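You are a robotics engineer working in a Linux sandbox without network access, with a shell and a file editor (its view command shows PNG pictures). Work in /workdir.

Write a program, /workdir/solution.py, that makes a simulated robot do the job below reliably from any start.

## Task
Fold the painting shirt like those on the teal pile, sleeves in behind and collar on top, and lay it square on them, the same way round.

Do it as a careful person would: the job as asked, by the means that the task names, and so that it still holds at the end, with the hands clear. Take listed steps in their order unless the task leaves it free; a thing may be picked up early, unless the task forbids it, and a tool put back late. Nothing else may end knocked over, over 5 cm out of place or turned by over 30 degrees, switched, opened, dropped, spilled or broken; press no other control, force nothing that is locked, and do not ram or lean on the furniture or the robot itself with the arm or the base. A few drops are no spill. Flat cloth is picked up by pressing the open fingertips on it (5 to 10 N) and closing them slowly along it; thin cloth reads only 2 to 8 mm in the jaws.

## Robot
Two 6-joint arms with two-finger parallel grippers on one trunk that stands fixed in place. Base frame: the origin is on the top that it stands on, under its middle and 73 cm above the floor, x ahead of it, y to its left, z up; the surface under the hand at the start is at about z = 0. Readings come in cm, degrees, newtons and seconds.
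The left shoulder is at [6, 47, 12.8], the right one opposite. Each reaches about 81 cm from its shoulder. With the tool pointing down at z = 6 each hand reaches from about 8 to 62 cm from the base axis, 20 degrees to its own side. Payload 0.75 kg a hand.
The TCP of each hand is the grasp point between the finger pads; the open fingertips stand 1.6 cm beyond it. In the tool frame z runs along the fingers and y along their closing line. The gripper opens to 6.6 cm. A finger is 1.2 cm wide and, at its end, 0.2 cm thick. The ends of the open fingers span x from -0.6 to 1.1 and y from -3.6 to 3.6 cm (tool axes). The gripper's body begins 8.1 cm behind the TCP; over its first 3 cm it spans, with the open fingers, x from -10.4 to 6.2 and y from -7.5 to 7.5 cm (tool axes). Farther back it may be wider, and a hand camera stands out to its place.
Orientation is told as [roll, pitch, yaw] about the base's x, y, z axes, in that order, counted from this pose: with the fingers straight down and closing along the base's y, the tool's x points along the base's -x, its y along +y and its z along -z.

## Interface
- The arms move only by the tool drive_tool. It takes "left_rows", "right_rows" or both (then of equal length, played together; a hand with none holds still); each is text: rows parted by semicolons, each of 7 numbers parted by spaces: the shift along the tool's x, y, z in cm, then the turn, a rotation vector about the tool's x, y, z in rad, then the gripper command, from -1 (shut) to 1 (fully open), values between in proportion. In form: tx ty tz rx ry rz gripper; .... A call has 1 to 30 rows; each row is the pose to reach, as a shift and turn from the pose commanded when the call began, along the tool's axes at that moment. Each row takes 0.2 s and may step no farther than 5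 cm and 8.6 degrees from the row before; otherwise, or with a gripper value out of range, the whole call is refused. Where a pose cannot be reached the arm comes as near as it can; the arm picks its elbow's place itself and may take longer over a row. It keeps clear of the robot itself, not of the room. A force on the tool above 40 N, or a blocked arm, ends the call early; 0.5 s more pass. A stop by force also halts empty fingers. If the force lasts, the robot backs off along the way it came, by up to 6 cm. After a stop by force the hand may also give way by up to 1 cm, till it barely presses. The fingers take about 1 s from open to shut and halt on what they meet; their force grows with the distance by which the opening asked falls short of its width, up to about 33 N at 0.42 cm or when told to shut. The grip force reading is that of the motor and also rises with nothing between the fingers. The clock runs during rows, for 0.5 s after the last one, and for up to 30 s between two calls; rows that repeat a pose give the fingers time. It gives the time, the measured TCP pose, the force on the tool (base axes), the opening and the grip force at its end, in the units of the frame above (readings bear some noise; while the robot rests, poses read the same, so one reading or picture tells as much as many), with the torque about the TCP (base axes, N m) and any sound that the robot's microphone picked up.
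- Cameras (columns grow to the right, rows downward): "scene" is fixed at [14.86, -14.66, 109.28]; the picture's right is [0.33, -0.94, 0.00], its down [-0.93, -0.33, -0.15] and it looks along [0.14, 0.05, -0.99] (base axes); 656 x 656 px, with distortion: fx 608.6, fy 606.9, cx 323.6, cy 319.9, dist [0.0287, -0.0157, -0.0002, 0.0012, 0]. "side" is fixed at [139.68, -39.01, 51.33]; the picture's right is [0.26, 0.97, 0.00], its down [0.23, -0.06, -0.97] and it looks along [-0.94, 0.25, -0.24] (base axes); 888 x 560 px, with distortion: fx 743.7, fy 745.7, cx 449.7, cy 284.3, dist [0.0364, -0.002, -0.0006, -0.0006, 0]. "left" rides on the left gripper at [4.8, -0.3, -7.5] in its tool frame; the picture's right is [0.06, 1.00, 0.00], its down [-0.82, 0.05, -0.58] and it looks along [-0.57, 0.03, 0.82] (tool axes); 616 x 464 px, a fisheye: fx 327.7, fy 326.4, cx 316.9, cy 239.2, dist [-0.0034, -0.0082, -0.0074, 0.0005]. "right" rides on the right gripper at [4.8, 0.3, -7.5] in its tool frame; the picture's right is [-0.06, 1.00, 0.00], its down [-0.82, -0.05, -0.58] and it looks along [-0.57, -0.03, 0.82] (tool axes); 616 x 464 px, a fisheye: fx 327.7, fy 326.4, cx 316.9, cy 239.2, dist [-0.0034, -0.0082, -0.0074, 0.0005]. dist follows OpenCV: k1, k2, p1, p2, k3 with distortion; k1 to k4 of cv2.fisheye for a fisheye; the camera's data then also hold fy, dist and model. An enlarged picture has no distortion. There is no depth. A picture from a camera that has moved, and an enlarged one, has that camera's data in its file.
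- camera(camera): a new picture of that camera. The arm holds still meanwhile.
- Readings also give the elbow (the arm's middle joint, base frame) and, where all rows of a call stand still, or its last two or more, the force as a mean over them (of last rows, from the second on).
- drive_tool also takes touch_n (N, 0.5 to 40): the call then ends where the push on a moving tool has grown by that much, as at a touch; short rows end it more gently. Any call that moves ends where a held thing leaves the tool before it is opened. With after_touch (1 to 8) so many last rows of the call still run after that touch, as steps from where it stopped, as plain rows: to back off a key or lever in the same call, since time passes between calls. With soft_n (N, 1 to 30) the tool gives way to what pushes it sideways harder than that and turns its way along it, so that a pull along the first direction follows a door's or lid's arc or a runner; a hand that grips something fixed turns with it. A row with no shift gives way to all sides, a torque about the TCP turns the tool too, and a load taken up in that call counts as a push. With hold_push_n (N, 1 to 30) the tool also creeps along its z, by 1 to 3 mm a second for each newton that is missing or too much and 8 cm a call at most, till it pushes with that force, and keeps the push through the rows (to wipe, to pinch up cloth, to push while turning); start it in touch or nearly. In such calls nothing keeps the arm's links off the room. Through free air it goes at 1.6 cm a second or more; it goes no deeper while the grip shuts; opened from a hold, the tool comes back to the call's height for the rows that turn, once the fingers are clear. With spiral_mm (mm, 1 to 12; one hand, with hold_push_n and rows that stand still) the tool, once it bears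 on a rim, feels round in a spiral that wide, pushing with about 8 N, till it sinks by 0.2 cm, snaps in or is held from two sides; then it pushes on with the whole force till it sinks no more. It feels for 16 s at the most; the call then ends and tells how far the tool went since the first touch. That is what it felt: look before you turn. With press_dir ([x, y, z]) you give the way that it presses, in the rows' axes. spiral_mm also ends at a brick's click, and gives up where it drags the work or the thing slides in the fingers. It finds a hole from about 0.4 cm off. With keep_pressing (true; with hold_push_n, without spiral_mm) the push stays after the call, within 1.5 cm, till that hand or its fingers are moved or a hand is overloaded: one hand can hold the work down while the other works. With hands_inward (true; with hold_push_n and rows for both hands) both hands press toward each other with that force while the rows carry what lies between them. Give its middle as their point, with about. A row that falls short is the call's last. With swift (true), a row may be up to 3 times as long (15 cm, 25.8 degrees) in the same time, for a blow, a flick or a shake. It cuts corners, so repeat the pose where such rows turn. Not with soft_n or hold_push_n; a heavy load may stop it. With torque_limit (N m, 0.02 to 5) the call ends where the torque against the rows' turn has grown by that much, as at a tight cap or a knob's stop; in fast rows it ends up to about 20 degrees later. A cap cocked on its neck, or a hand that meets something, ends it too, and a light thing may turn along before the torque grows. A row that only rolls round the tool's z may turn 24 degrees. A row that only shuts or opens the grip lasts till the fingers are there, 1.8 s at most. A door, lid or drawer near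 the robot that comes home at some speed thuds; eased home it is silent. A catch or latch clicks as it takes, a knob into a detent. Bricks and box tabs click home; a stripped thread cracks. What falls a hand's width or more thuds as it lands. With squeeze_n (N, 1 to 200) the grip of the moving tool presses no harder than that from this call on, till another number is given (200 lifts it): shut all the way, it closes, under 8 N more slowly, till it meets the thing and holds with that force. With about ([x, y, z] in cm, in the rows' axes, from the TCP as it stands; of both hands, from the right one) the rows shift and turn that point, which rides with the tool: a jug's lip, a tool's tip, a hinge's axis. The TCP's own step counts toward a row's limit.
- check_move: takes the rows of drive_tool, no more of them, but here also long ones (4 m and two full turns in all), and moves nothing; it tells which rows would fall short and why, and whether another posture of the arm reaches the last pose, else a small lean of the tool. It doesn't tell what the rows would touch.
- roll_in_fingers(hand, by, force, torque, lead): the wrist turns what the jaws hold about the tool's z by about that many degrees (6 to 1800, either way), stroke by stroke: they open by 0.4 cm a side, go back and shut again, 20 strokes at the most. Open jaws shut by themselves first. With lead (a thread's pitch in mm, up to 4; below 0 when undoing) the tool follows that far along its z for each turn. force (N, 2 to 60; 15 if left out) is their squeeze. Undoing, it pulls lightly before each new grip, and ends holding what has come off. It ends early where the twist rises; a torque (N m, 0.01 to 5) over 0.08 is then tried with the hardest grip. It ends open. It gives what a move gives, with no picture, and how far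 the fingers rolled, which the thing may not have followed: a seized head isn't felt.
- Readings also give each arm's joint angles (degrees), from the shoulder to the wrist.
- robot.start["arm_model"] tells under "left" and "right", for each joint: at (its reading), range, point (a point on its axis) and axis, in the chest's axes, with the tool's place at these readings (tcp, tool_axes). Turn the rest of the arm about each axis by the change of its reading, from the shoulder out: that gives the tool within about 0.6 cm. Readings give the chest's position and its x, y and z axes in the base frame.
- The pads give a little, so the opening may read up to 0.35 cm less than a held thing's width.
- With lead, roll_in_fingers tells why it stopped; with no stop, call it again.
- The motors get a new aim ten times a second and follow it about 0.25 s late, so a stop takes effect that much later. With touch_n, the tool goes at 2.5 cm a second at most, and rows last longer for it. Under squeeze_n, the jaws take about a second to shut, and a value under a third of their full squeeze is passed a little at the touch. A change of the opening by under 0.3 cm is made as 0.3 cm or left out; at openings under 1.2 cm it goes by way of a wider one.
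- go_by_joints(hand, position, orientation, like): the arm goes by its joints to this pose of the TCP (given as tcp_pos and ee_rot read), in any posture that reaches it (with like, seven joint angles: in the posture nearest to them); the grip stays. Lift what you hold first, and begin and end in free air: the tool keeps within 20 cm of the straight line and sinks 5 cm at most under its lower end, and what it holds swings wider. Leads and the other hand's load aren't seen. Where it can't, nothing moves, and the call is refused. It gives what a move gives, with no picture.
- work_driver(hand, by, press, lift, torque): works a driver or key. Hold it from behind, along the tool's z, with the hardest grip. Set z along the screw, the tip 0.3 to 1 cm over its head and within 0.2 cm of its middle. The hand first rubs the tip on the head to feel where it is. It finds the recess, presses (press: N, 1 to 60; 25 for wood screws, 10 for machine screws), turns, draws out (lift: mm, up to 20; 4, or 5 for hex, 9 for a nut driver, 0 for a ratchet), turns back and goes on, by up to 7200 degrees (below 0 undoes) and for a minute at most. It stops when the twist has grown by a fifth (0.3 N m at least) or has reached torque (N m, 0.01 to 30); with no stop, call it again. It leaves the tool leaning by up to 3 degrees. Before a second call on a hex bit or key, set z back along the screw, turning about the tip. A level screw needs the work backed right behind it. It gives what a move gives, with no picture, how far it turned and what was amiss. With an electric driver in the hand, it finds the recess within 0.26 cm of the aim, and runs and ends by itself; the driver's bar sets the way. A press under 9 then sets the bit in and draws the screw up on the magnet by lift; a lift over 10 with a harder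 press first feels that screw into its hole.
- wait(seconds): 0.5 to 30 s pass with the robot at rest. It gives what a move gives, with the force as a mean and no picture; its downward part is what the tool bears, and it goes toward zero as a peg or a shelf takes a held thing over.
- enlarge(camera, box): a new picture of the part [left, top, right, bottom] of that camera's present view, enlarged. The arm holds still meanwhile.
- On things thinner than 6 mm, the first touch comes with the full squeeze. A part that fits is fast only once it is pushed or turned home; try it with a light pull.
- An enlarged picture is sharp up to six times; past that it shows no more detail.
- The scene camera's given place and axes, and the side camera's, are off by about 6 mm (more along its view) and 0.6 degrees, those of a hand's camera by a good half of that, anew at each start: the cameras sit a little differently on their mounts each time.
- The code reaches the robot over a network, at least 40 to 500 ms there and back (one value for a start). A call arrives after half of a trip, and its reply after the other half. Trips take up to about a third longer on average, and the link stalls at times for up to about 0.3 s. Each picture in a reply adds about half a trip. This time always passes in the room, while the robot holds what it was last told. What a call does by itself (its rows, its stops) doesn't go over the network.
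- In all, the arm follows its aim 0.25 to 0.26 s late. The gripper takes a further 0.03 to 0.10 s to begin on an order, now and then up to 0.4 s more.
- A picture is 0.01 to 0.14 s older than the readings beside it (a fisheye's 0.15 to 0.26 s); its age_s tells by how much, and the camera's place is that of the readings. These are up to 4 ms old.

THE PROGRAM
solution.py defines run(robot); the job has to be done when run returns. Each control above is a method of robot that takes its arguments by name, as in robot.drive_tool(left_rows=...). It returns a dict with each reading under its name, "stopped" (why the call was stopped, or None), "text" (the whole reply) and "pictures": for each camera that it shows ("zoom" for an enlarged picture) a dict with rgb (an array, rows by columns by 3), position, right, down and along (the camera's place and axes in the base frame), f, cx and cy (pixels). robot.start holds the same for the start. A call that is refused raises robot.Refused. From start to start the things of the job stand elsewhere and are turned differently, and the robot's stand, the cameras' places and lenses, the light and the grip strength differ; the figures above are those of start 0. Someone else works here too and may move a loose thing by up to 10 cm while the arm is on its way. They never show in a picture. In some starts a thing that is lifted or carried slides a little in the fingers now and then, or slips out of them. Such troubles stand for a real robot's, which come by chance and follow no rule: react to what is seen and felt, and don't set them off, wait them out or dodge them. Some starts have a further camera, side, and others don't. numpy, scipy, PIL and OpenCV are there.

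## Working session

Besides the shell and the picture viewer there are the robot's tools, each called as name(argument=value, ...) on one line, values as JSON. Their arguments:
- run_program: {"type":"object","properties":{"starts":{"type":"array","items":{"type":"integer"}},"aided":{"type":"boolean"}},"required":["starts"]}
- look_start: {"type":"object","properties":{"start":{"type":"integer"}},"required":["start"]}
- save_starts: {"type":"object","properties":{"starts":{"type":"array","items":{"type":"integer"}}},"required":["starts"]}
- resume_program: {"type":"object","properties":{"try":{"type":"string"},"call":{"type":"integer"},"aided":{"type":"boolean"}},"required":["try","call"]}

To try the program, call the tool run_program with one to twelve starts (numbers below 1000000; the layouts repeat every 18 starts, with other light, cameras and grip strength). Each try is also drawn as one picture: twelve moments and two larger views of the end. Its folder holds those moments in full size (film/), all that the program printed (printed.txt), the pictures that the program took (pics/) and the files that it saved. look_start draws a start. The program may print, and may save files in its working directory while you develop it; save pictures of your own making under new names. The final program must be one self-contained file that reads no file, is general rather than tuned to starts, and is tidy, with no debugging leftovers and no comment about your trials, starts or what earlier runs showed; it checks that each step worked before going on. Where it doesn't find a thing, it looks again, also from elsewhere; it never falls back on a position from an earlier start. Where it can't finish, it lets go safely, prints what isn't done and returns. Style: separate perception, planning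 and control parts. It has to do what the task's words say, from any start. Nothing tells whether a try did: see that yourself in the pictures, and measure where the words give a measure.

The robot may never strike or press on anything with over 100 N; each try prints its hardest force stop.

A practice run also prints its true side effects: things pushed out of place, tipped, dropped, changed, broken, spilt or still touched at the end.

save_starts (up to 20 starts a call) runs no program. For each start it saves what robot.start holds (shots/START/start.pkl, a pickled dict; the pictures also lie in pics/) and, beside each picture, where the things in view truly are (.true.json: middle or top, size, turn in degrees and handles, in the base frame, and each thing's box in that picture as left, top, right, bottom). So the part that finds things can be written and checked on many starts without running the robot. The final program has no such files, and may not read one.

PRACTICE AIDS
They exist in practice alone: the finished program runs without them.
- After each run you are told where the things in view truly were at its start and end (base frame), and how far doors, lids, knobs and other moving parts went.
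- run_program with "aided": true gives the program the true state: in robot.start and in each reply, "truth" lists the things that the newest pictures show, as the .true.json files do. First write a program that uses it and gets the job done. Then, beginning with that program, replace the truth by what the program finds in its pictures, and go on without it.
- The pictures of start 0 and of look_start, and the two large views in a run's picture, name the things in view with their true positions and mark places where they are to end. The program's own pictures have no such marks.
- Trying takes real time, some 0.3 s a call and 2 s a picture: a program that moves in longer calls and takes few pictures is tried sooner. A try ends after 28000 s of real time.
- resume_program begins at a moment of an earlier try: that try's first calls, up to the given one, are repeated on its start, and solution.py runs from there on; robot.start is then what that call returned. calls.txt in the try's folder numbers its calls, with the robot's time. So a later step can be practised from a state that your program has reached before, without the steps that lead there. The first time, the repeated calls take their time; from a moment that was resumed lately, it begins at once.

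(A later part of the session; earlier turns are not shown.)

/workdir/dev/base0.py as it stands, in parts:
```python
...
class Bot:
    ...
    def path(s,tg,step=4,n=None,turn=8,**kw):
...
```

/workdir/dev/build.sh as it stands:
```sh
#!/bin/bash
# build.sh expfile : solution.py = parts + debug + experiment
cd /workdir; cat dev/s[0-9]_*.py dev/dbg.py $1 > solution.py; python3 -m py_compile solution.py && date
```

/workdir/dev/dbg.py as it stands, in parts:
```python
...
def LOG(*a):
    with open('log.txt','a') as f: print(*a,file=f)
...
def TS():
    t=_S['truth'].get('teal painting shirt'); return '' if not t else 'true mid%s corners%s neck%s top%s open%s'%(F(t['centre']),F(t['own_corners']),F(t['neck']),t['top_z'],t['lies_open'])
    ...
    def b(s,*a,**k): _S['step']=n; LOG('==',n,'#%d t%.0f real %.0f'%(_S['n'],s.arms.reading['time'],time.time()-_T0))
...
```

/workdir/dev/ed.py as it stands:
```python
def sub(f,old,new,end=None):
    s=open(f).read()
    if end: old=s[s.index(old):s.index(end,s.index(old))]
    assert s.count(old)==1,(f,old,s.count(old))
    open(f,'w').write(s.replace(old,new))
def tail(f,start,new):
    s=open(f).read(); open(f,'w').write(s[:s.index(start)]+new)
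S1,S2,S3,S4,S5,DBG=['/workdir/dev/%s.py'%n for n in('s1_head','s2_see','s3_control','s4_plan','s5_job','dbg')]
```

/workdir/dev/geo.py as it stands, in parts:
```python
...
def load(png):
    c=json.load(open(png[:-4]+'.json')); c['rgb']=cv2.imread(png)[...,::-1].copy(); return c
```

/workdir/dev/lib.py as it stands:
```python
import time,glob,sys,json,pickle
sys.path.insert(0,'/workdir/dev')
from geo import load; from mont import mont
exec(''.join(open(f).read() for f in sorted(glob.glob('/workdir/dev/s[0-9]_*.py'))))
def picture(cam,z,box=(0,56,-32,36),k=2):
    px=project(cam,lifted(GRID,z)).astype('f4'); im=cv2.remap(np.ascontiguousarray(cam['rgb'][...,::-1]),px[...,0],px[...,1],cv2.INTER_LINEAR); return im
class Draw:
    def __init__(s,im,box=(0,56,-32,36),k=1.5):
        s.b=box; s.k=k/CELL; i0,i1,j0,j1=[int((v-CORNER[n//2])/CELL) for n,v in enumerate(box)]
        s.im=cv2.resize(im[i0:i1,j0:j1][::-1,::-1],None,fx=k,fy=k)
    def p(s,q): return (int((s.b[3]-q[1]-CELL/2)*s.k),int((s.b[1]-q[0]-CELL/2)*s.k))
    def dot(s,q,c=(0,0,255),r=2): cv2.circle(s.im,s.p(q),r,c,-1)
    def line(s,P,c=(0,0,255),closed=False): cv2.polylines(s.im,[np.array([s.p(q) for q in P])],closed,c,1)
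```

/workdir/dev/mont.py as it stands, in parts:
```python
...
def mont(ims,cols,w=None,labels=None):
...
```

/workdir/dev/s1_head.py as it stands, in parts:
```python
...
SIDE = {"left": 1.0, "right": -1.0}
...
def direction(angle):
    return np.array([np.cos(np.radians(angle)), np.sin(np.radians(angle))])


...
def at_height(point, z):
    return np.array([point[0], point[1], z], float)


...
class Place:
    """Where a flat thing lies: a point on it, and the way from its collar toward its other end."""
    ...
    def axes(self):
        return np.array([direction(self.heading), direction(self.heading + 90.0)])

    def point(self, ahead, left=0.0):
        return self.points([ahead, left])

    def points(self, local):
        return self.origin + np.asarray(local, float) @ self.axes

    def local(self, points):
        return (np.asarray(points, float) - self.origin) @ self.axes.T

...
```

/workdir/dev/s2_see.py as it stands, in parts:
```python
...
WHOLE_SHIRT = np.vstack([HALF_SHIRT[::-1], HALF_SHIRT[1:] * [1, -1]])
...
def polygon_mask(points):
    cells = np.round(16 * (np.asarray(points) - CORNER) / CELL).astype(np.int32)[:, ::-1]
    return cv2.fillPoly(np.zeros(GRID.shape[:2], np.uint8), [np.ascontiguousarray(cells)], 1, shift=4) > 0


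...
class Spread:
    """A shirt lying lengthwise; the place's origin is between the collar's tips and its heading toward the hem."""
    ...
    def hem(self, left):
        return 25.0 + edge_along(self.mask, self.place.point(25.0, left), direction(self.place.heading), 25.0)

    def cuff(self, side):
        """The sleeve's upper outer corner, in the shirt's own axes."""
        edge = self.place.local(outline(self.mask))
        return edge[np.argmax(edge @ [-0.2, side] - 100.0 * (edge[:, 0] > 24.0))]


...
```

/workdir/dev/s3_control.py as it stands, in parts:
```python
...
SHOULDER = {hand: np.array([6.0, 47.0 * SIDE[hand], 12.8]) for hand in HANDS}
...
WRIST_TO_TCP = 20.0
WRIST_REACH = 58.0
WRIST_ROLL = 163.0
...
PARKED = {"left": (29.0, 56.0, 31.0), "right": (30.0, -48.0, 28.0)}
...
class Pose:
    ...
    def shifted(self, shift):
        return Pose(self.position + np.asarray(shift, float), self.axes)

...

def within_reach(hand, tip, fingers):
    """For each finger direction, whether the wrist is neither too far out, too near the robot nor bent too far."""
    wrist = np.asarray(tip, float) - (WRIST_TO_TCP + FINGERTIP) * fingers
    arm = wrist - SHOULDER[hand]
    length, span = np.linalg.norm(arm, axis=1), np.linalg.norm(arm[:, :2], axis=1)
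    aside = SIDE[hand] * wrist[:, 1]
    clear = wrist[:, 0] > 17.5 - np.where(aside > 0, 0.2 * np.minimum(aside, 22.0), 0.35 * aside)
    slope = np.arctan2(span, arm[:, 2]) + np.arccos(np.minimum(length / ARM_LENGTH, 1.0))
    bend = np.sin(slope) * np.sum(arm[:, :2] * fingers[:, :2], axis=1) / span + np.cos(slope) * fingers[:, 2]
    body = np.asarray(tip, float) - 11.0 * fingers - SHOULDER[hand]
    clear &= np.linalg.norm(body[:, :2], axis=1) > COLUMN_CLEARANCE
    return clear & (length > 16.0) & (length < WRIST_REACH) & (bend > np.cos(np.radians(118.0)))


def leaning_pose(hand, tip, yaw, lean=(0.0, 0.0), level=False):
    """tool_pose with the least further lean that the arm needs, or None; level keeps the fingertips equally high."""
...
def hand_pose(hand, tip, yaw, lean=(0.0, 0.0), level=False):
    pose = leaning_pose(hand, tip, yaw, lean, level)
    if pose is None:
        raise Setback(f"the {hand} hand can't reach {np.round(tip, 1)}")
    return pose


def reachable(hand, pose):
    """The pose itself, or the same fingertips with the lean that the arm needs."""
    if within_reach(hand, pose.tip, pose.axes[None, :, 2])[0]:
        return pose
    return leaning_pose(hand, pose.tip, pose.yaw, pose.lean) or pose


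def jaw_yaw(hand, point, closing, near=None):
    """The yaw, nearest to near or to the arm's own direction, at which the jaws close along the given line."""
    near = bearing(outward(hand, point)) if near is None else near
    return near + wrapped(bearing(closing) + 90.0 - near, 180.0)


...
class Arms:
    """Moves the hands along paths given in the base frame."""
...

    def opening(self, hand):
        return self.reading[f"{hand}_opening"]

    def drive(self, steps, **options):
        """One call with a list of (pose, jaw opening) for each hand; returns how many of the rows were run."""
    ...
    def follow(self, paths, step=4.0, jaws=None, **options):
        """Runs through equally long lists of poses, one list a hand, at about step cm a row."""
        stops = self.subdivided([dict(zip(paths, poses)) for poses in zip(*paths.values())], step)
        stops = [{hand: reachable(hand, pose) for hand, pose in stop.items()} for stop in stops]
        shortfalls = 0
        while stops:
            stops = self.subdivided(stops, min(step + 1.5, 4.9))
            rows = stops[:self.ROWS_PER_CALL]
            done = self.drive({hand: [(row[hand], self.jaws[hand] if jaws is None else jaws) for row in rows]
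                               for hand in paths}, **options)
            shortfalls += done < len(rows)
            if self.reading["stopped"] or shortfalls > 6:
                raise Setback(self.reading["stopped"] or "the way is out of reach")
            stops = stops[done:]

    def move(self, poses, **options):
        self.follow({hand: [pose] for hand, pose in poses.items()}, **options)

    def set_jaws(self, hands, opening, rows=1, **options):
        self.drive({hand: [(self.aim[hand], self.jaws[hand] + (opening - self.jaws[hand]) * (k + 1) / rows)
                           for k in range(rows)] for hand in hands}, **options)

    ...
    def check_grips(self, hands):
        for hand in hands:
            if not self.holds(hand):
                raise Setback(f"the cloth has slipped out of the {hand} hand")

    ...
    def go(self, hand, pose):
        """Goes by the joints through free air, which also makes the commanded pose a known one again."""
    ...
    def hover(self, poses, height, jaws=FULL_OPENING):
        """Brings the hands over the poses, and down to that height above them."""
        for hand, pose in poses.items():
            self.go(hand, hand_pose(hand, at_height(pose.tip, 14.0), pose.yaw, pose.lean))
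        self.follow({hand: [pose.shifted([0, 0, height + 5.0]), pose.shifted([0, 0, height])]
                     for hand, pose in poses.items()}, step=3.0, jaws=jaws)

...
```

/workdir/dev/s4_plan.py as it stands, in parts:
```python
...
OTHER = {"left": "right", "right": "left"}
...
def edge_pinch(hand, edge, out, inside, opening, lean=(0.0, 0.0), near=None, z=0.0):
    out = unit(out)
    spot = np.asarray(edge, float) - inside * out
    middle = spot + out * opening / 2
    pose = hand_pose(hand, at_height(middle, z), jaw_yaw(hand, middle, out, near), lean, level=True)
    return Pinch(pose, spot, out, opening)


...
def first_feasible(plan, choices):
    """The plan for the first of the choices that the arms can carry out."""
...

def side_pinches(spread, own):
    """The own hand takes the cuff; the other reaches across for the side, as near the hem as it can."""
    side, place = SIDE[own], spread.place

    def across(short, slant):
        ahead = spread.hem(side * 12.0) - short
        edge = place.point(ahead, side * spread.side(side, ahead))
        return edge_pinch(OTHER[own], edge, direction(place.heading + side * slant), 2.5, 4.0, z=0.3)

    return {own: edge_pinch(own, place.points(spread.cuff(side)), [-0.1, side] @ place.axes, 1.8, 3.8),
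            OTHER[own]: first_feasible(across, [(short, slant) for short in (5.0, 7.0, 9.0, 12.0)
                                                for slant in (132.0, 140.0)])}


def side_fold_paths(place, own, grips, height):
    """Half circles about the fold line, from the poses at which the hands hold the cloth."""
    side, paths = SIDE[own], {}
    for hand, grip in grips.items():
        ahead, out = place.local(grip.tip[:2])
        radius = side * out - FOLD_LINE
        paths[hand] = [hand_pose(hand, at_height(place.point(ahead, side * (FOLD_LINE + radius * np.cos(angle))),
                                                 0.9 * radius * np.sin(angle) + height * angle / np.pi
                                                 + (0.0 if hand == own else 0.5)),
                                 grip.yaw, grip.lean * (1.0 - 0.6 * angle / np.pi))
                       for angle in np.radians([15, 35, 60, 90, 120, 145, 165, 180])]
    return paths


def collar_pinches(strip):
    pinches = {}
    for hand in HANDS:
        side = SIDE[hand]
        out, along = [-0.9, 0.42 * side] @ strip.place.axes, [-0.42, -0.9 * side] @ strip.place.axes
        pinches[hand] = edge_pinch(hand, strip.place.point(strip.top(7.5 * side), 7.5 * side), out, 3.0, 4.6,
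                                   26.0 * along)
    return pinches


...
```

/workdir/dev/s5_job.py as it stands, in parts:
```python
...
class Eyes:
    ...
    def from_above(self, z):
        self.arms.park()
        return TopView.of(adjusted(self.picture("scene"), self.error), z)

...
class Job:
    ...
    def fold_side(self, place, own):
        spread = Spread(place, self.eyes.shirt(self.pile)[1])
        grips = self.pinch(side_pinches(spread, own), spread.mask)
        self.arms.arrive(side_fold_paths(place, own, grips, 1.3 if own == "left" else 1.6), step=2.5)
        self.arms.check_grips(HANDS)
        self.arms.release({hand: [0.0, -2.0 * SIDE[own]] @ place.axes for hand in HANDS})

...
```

```bash
cd /workdir
cat > dev/clear.py <<'E'
import numpy as np
def caps(hand,p,SH):
    A=p.axes; T=p.position; L=lambda x,y,z:T+A@np.array([x,y,z],float)
    W=L(0,0,-20); d=W-SH[hand]; n=np.linalg.norm(d); u=d/n
    up=np.array([0,0,1.])-u*u[2]; up/=np.linalg.norm(up); E=SH[hand]+d/2+up*np.sqrt(max(30.3**2-n*n/4,0))
    return [(L(0,-5.5,-9.6),L(0,5.5,-9.6),2.4),(L(-8.2,0,-9.6),L(4.2,0,-8.5),2.3),(L(0,0,-9.6),W,3.2),(W,E,3.2),(E,SH[hand],4),(L(0,0,1),L(0,0,-8),1.5)]
def seg(a,b,c,d):
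    s=np.linspace(0,1,15)[:,None]; P=a+s*(b-a); Q=c+s*(d-c); return np.linalg.norm(P[:,None]-Q[None],axis=-1).min()
def gap(pl,pr,SH): return min(seg(a,b,c,d)-r-q for a,b,r in caps('left',pl,SH) for c,d,q in caps('right',pr,SH))
def mast(hand,p,SH): return min(seg(a,b,np.zeros(3),np.array([7,-7,50.]))-r-2 for a,b,r in caps(hand,p,SH))
def floor(hand,p,SH): return min(min(a[2],b[2])-r for a,b,r in caps(hand,p,SH)[:4])
E
python3 - <<'E'
import sys; sys.path.insert(0,'/workdir/dev')
from ed import *
sub(S3,'''    clear = wrist[:, 0] > 17.5 - np.where(aside > 0, 0.2 * np.minimum(aside, 22.0), 0.35 * aside)
''','''    clear = wrist[:, 0] > 17.8 - 0.25 * aside
''')
sub(S3,'WRIST_REACH = 58.0','WRIST_REACH = 57.0')
sub(S3,'''        stops = [{hand: reachable(hand, pose) for hand, pose in stop.items()} for stop in stops]
''','''        stops = [{hand: self.reachable(hand, pose) for hand, pose in stop.items()} for stop in stops]
''')
sub(S3,'def reachable(hand, pose):','',end='def jaw_yaw')
sub(S3,'''    def opening(self, hand):''','''    def reachable(self, hand, pose):
        """The pose itself, or the same fingertips with the lean that the arm needs."""
        tip = pose.tip + self.offset[hand]
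        if within_reach(hand, tip, pose.axes[None, :, 2], spare=-1.5)[0]:
            return pose
        leaning = leaning_pose(hand, tip, pose.yaw, pose.lean)
        return pose if leaning is None else leaning.shifted(-self.offset[hand])

    def opening(self, hand):''')
sub(S3,'def within_reach(hand, tip, fingers):','def within_reach(hand, tip, fingers, spare=0.0):')
sub(S3,'(length < WRIST_REACH)','(length < WRIST_REACH - spare)')
sub(S3,'''        for hand, pose in poses.items():
            self.go(hand, hand_pose(hand, at_height(pose.tip, 14.0), pose.yaw, pose.lean))
''','''        for hand, pose in sorted(poses.items(), key=lambda item: item[1].tip[0]):
            self.go(hand, hand_pose(hand, at_height(pose.tip, 14.0), pose.yaw, pose.lean))
''')
sub(S3,'''        for hand in hands:
            pose = hand_pose(hand, PARKED[hand], 0.0)''','''        """Takes the hands out of the way; first the one that is farther out, as the other would run into it."""
        for hand in sorted(hands, key=lambda hand: -self.aim[hand].position[0]):
            pose = hand_pose(hand, PARKED[hand], 0.0)''')
sub(S4,'def side_pinches(spread, own):','''def side_pinches(spread, own):
    """The own hand takes the cuff; the other reaches across for the side, near the hem."""
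    side, place = SIDE[own], spread.place

    def across(short, slant):
        ahead = spread.hem(side * 12.0) - short
        edge = place.point(ahead, side * spread.side(side, ahead))
        return edge_pinch(OTHER[own], edge, direction(place.heading + side * slant), 2.6, 4.6)

    return {own: edge_pinch(own, place.points(spread.cuff(side)), [-0.1, side] @ place.axes, 2.0, 4.6),
            OTHER[own]: first_feasible(across, [(short, slant) for short in (5.0, 7.0, 9.0, 12.0)
                                                for slant in (122.0, 132.0, 140.0)])}


def side_fold_paths(place, goal, own, grips, line):
    """Pulls the shirt from place to goal by the side that is held, and turns that side over about the line."""
    side, paths = SIDE[own], {}
    for hand, grip in grips.items():
        ahead, out = place.local(grip.tip[:2])
        radius, rest = side * out - line, 1.4 if hand == own else 1.7
        start = radius * np.cos(np.radians(15.0))
        stages = [(place, start, 0.25 * radius + 0.8), (goal, start, 0.25 * radius + 0.8)]
        stages += [(goal, radius * np.cos(angle), 0.9 * radius * np.sin(angle) + rest * angle / np.pi)
                   for angle in np.radians([35, 60, 90, 120, 145, 165, 180])]
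        paths[hand] = [hand_pose(hand, at_height(where.point(ahead, side * (line + beyond)), z), grip.yaw, grip.lean)
                       for where, beyond, z in stages]
    return paths


''',end='def collar_pinches')
E
cat > dev/t5.py <<'E'
from lib import *; from clear import *
for own,y0,y1,x0,hd in (('left',-6,6,5,0),('left',-7,5,5,0),('right',6,0,5,0),('right',5,-1,5,0),('left',-6,6,7,3),('left',-5,6,3,-3)):
    place=Place(np.array([x0,y0],float),hd); goal=Place(np.array([5.0,y1]),0)
    sp=Spread(place,polygon_mask(place.points(WHOLE_SHIRT)))
    P=side_pinches(sp,own); grips={h:p.pose.shifted(at_height(-p.out*p.opening/2,0)) for h,p in P.items()}
    paths=side_fold_paths(place,goal,own,grips,9.3)
    print(own,y0,y1,{h:(np.round(p.pose.tip,1).tolist(),round(p.pose.yaw),np.round(p.pose.lean).tolist()) for h,p in P.items()})
    print('  gap',[round(gap(l,r,SHOULDER),1) for l,r in zip([grips['left']]+paths['left'],[grips['right']]+paths['right'])])
    print('  mast',[round(mast(own,p,SHOULDER),1) for p in paths[own]],'floor',[round(floor(OTHER[own],p,SHOULDER),1) for p in paths[OTHER[own]]],'lean',[round(np.linalg.norm(p.lean)) for p in paths[OTHER[own]]])
E
cd dev; python3 t5.py | sed 's/np.float64//g; s/[()]//g'
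```

```text
left -6 6 {'left': [15.4, 18.8, 0.0], 6, [0.0, 0.0], 'right': [43.3, 9.3, 0.0], 32, [32.0, 20.0]}
  gap [10.4, 10.8, 14.7, 14.2, 13.0, 10.6, 5.0, 2.4, 2.6, 4.5]
  mast [14.6, 24.0, 22.5, 19.1, 14.0, 10.0, 7.4, 6.8, 6.9] floor [4.9, -0.2, 1.0, 3.1, 4.9, 5.6, 5.5, 4.7, 4.2] lean [38, 67, 64, 59, 54, 48, 44, 43, 42]
left -7 5 {'left': [15.4, 17.8, 0.0], 6, [0.0, 0.0], 'right': [43.3, 8.3, 0.0], 32, [28.0, 18.0]}
  gap [10.7, 10.9, 13.8, 13.6, 12.9, 10.3, 5.2, 4.2, 4.8, 5.0]
  mast [13.9, 23.1, 21.6, 18.2, 13.3, 9.2, 6.8, 6.5, 6.8] floor [5.7, 0.7, 1.8, 4.2, 5.7, 6.4, 6.3, 5.5, 4.6] lean [33, 62, 60, 54, 50, 44, 40, 38, 39]
right 6 0 {'right': [15.5, -18.8, 0.0], -6, [0.0, 0.0], 'left': [43.3, -9.3, 0.0], -32, [32.0, -20.0]}
  gap [10.4, 10.7, 11.5, 11.4, 10.6, 7.5, 3.6, 2.9, 3.7, 5.3]
  mast [11.8, 15.5, 13.5, 10.4, 5.6, 5.0, 6.5, 7.1, 7.5] floor [4.9, 3.4, 4.2, 5.9, 7.5, 7.4, 6.6, 5.6, 4.8] lean [38, 47, 46, 43, 39, 38, 38, 38, 38]
right 5 -1 {'right': [15.5, -19.8, 0.0], -6, [0.0, 0.0], 'left': [43.3, -10.3, 0.0], -32, [32.0, -20.0]}
  gap [10.4, 10.7, 11.6, 11.6, 11.5, 7.1, 3.7, 2.6, 3.7, 5.1]
  mast [12.3, 16.2, 14.2, 10.9, 6.2, 4.9, 6.4, 7.3, 7.5] floor [4.9, 2.9, 3.7, 5.8, 7.2, 7.4, 6.6, 5.6, 4.8] lean [38, 50, 48, 44, 40, 38, 38, 38, 38]
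left -6 6 {'left': [16.2, 19.3, 0.0], 9, [0.0, 0.0], 'right': [44.3, 11.3, 0.0], 35, [34.0, 24.0]}
  gap [10.1, 10.6, 15.0, 14.4, 13.2, 10.8, 5.8, 2.9, 3.2, 4.4]
  mast [15.9, 24.3, 22.8, 19.4, 14.3, 9.7, 7.3, 6.7, 7.0] floor [4.3, 0.0, 0.9, 3.3, 4.8, 5.9, 5.5, 4.8, 4.2] lean [42, 66, 64, 58, 54, 47, 44, 43, 42]
left -5 6 {'left': [14.8, 19.1, 0.0], 3, [0.0, 0.0], 'right': [41.9, 8.3, 0.0], 29, [28.0, 16.0]}
  gap [10.5, 10.7, 14.2, 13.6, 12.5, 11.2, 5.3, 4.0, 3.7, 4.2]
  mast [14.0, 23.8, 22.3, 18.9, 13.9, 10.1, 7.6, 6.9, 7.1] floor [5.8, 0.2, 1.1, 3.4, 5.5, 5.9, 5.9, 5.1, 4.2] lean [32, 66, 64, 58, 51, 47, 43, 41, 42]
```

```bash
cd /workdir; ls runs/026_start0 runs/027_start0 runs/030_start0 runs/019_start0| head -80; cat dev/mont.py; sed -n '/^def experiment/,$p' runs/026_start0/solution.py | head -50
```

```text
runs/019_start0:
calls.txt
film
film.png
log.txt
pics
printed.txt
solution.py

runs/026_start0:
calls.txt
film
film.png
log.txt
pics
printed.txt
solution.py

runs/027_start0:
calls.txt
film
film.png
log.txt
pics
printed.txt
solution.py

runs/030_start0:
calls.txt
film
film.png
log.txt
pics
printed.txt
solution.py
import sys,cv2,numpy as np
def mont(ims,cols,w=None,labels=None):
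    out=[]
    for i,im in enumerate(ims):
        if isinstance(im,str): im=cv2.imread(im)
        if w: im=cv2.resize(im,(w,int(im.shape[0]*w/im.shape[1])),interpolation=cv2.INTER_AREA)
        im=im.copy()
        if labels: cv2.putText(im,str(labels[i]),(4,16),0,0.5,(0,0,255),2)
        out.append(im)
    H=max(i.shape[0] for i in out);W=max(i.shape[1] for i in out)
    rows=(len(out)+cols-1)//cols
    M=np.zeros((rows*H,cols*W,3),np.uint8)
    for i,im in enumerate(out):
        M[i//cols*H:i//cols*H+im.shape[0],i%cols*W:i%cols*W+im.shape[1]]=im
    return M
if __name__=='__main__':
    import os
    fs=sys.argv[4:]
    cv2.imwrite(sys.argv[1],mont(fs,int(sys.argv[2]),int(sys.argv[3]),['/'.join(f.split('/')[-3:])[-30:] for f in fs]))
def experiment(robot,A):
    xfold(A,'left',(22.3,24.2),(-.1,1),(19.2,-3.0),(-.1,-1),inside=1.8,opening=3.2,lean=10,stroke=3); home(A,'left'); snap(robot)
    xfold(A,'right',(22.0,-21.3),(-.1,-1),(17.2,4.4),(-.1,1),inside=1.8,opening=3.2,zend=1.4,lean=10,stroke=3); home(A,'right'); snap(robot)
    robot.camera(camera='side')
```

```bash
cd /workdir; cat > dev/t6.py <<'E'
from lib import *
fs=[]
for r in ('019','024','026','027','030'): fs+=sorted(glob.glob('/workdir/runs/%s_start0/pics/*scene.png'%r))[-4:]
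ims=[]
for f in fs:
    cam=load(f); ims.append(Draw(picture(cam,0.5),(0,58,-30,32),1.2).im)
cv2.imwrite('m1.png',mont(ims,5,None,[f.split('/')[3][:3]+' '+f[-13:-10] for f in fs]))
E
cd dev; python3 t6.py
```

```text
(no output)
```

View /workdir/dev/m1.png

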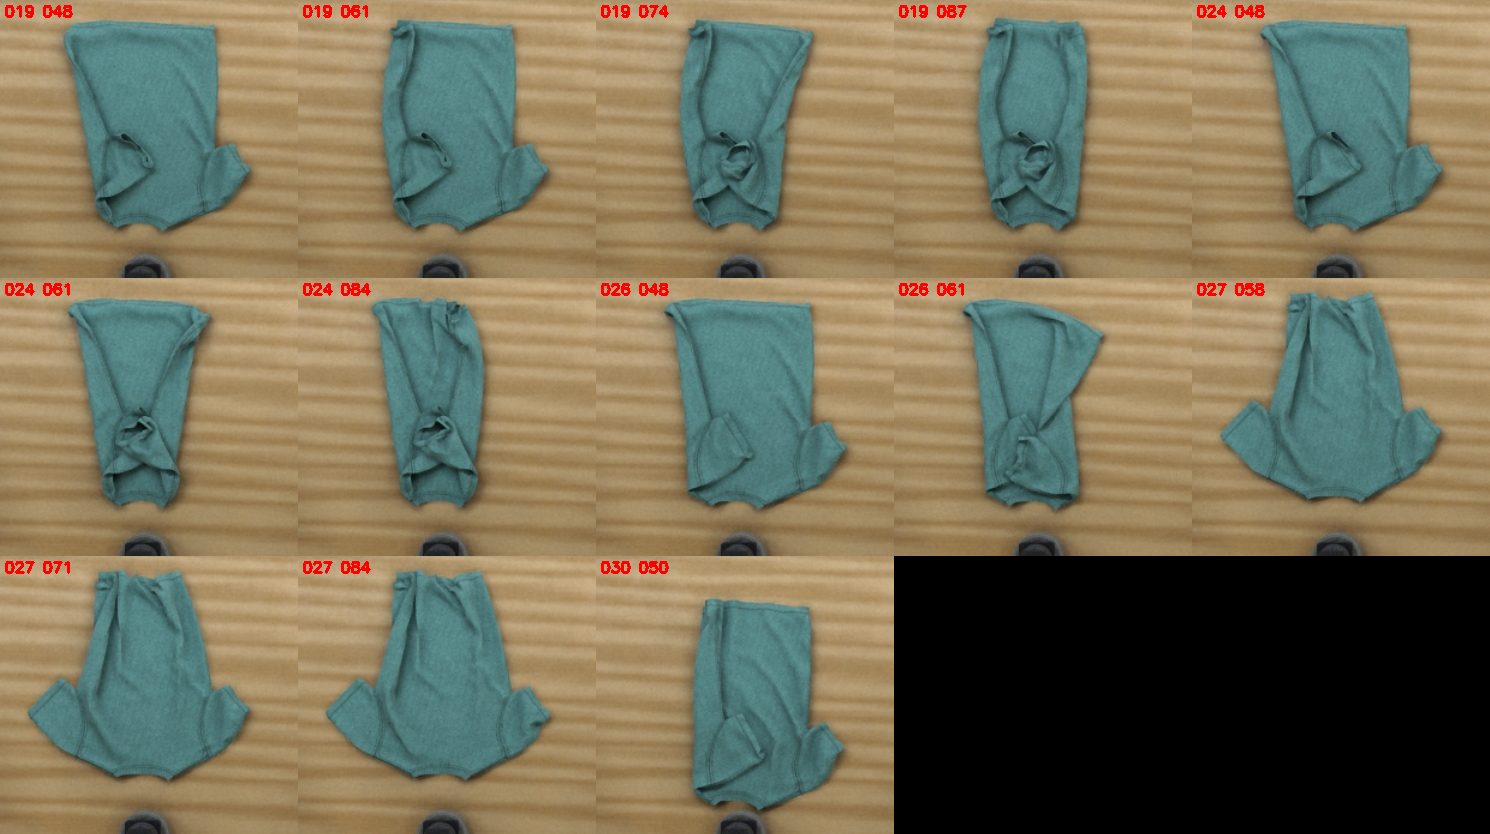

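```bash
cd /workdir; cat > dev/exp.py <<'E'
def look(j,n):
    _S['step']=n; j.eyes.from_above(0.5); LOG(n,TS())
def slide(j,spots,shift,push=4.0,opening=6.6):
    a=j.arms
    poses={h:hand_pose(h,at_height(p,0.3),-90*SIDE[h],level=True) for h,p in spots.items()}
    a.hover(poses,1.0,opening)
    a.set_jaws(poses,opening,5,hold_push_n=push)
    n=int(np.linalg.norm(shift)/1.5)
    a.drive({h:[(a.aim[h].shifted(at_height(np.array(shift)*(k+1)/n,0)),opening) for k in range(n)] for h in poses},hold_push_n=push)
    a.move({h:a.aim[h].shifted([0,0,9]) for h in poses},step=2.5)
def experiment(robot):
    j=Job(robot); a=j.arms
    look(j,'a')
    slide(j,{'left':(25,9.0)},(0,12)); look(j,'b')
    slide(j,{'right':(25,1.5)},(0,-20)); look(j,'c')
    robot.wait(seconds=0.5)
E
dev/build.sh dev/exp.py; grep -n " " runs/044_start0/calls.txt | sed -n 74,80p
```

```text
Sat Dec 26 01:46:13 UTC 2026
74:74 156.6 s drive_tool
75:75 163.0 s drive_tool
76:76 165.0 s drive_tool
77:77 167.9 s go_by_joints
78:78 170.2 s go_by_joints
79:79 170.5 s camera
80:80 173.1 s go_by_joints
```

resume_program(try="044_start0", call=76, aided=true)

```text
start 0: the program ran to its end; ended at 195 s after 18 calls; force stops 0; side effects: none; picture: runs/046_start0/film.png
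truly, at the start (base frame, cm): teal painting shirt middle [31.2, 23.9, 3.2], its own corners (two of the hem, then the upper outer ends) [[23.6, 21.7, 0.1], [30.5, 24.1, 0.1], [38.2, 15.3, 0.1], [24.2, 30.2, 0.1]], the middle of its top edge [39.9, 23.5, 0.5], 20% lying open; folded teal shirt middle [34.0, 47.7, 3.1], turned 104.0 degrees; folded teal shirt middle [33.0, 46.5, 1.0], turned 101.0 degrees
truly, at the end (base frame, cm): teal painting shirt middle [25.6, -10.8, 0.7], its own corners (two of the hem, then the upper outer ends) [[37.8, 8.1, 0.2], [48.6, -18.8, 1.0], [16.8, -33.3, 0.7], [19.0, -11.3, 2.3]], the middle of its top edge [7.6, -10.0, 0.2], 72% lying open; folded teal shirt middle [34.0, 47.7, 3.1], turned 104.0 degrees; folded teal shirt middle [33.0, 46.5, 1.0], turned 101.0 degrees
```

```bash
cd /workdir; cut -c1-200 runs/046_start0/log.txt;  C=3 S=0.9 B=0,54,-30,32 python3 dev/b.py 046 "" 99
```

```text
a true mid[25.1,-2.3,0.6] corners[[44.7,11.6,0.2],[47.3,-15.3,1.2],[16.4,-20.4,0.7],[16.6,-1.5,2.2]] neck[5.6,0.7,0.2] top3.0 open0.73
    drive #5 t170.7 n5  l tip[24.9,9.1,1.3] err[-0.1,0.1,-0.0] F[0.0,-1.0,4.0] o6.60 
    drive #6 t172.5 n5 4.0 l tip[24.9,9.0,0.4] err[-0.1,0.0,-1.0] F[-3.0,4.0,8.0] o6.60 
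    drive #7 t174.9 n8 4.0 l tip[24.9,20.6,0.3] err[-0.1,-0.4,-1.0] F[3.0,-8.0,6.0] o6.60 
    drive #8 t176.5 n4  l tip[24.7,21.3,8.1] err[-0.2,0.3,-2.2] F[0.0,-1.0,-4.0] o6.60 
b true mid[26.3,7.4,0.6] corners[[44.9,23.0,0.2],[47.0,-5.5,1.2],[18.0,-14.5,0.9],[18.9,7.8,2.2]] neck[7.3,8.1,0.2] top3.0 open0.74
    drive #12 t183.8 n5  r tip[25.0,1.4,1.2] err[0.1,-0.1,-0.1] F[1.0,3.0,3.0] o6.60 
    drive #13 t185.6 n5 4.0 r tip[25.1,1.4,0.0] err[0.1,-0.1,-1.3] F[0.0,2.0,7.0] o6.60 
    drive #14 t188.9 n13 4.0 r tip[25.0,-18.2,0.1] err[0.0,0.3,-1.2] F[5.0,9.0,7.0] o6.60 
    drive #15 t190.5 n4  r tip[24.7,-19.0,7.7] err[-0.3,-0.4,-2.6] F[0.0,0.0,-5.0] o6.60 
c true mid[25.6,-10.8,0.7] corners[[37.8,8.1,0.2],[48.6,-18.8,1.0],[16.8,-33.3,0.7],[19.0,-11.3,2.3]] neck[7.6,-10.0,0.2] top3.8 open0.72
END #18 real 421
```

View /workdir/dev/m1.png

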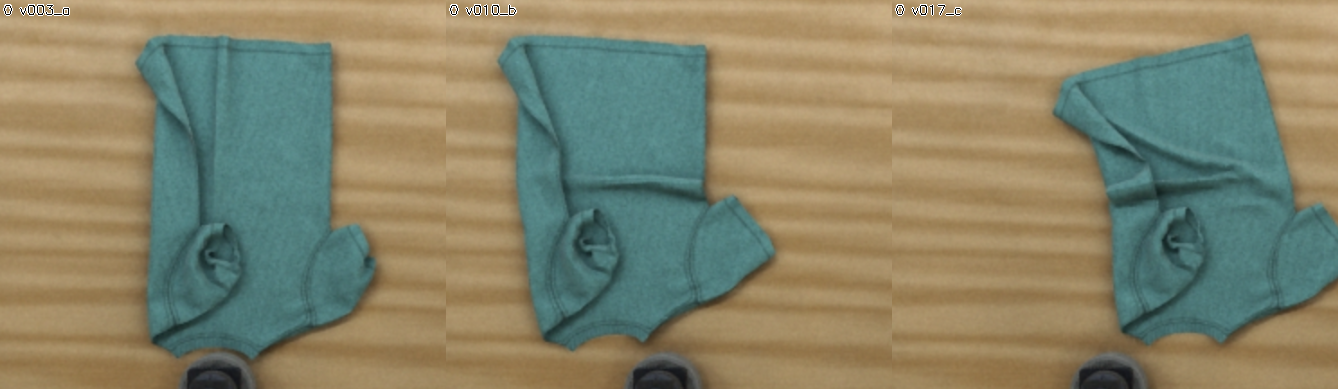

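```bash
cd /workdir
python3 - <<'E'
import glob,sys,cv2
sys.path.insert(0,'dev'); from mont import mont
fs=[]
for s in (0,2,5,8,10): fs+=sorted(glob.glob('runs/044_start%d/w*fold_side.png'%s))[1::2]
cv2.imwrite('dev/m1.png',mont(fs,6,250,[f[14:22] for f in fs]))
ps=[f.rsplit('/',1)[0]+'/pics/'+f.rsplit('/',1)[1][1:4]+'_*.png' for f in fs]
ps=[glob.glob(p)[0] for p in ps if glob.glob(p)]
print(ps)
cv2.imwrite('dev/m2.png',mont(ps[:6],3,460,[f[14:] for f in ps]))
E
```

```text
['runs/044_start2/pics/085_right.png']
```

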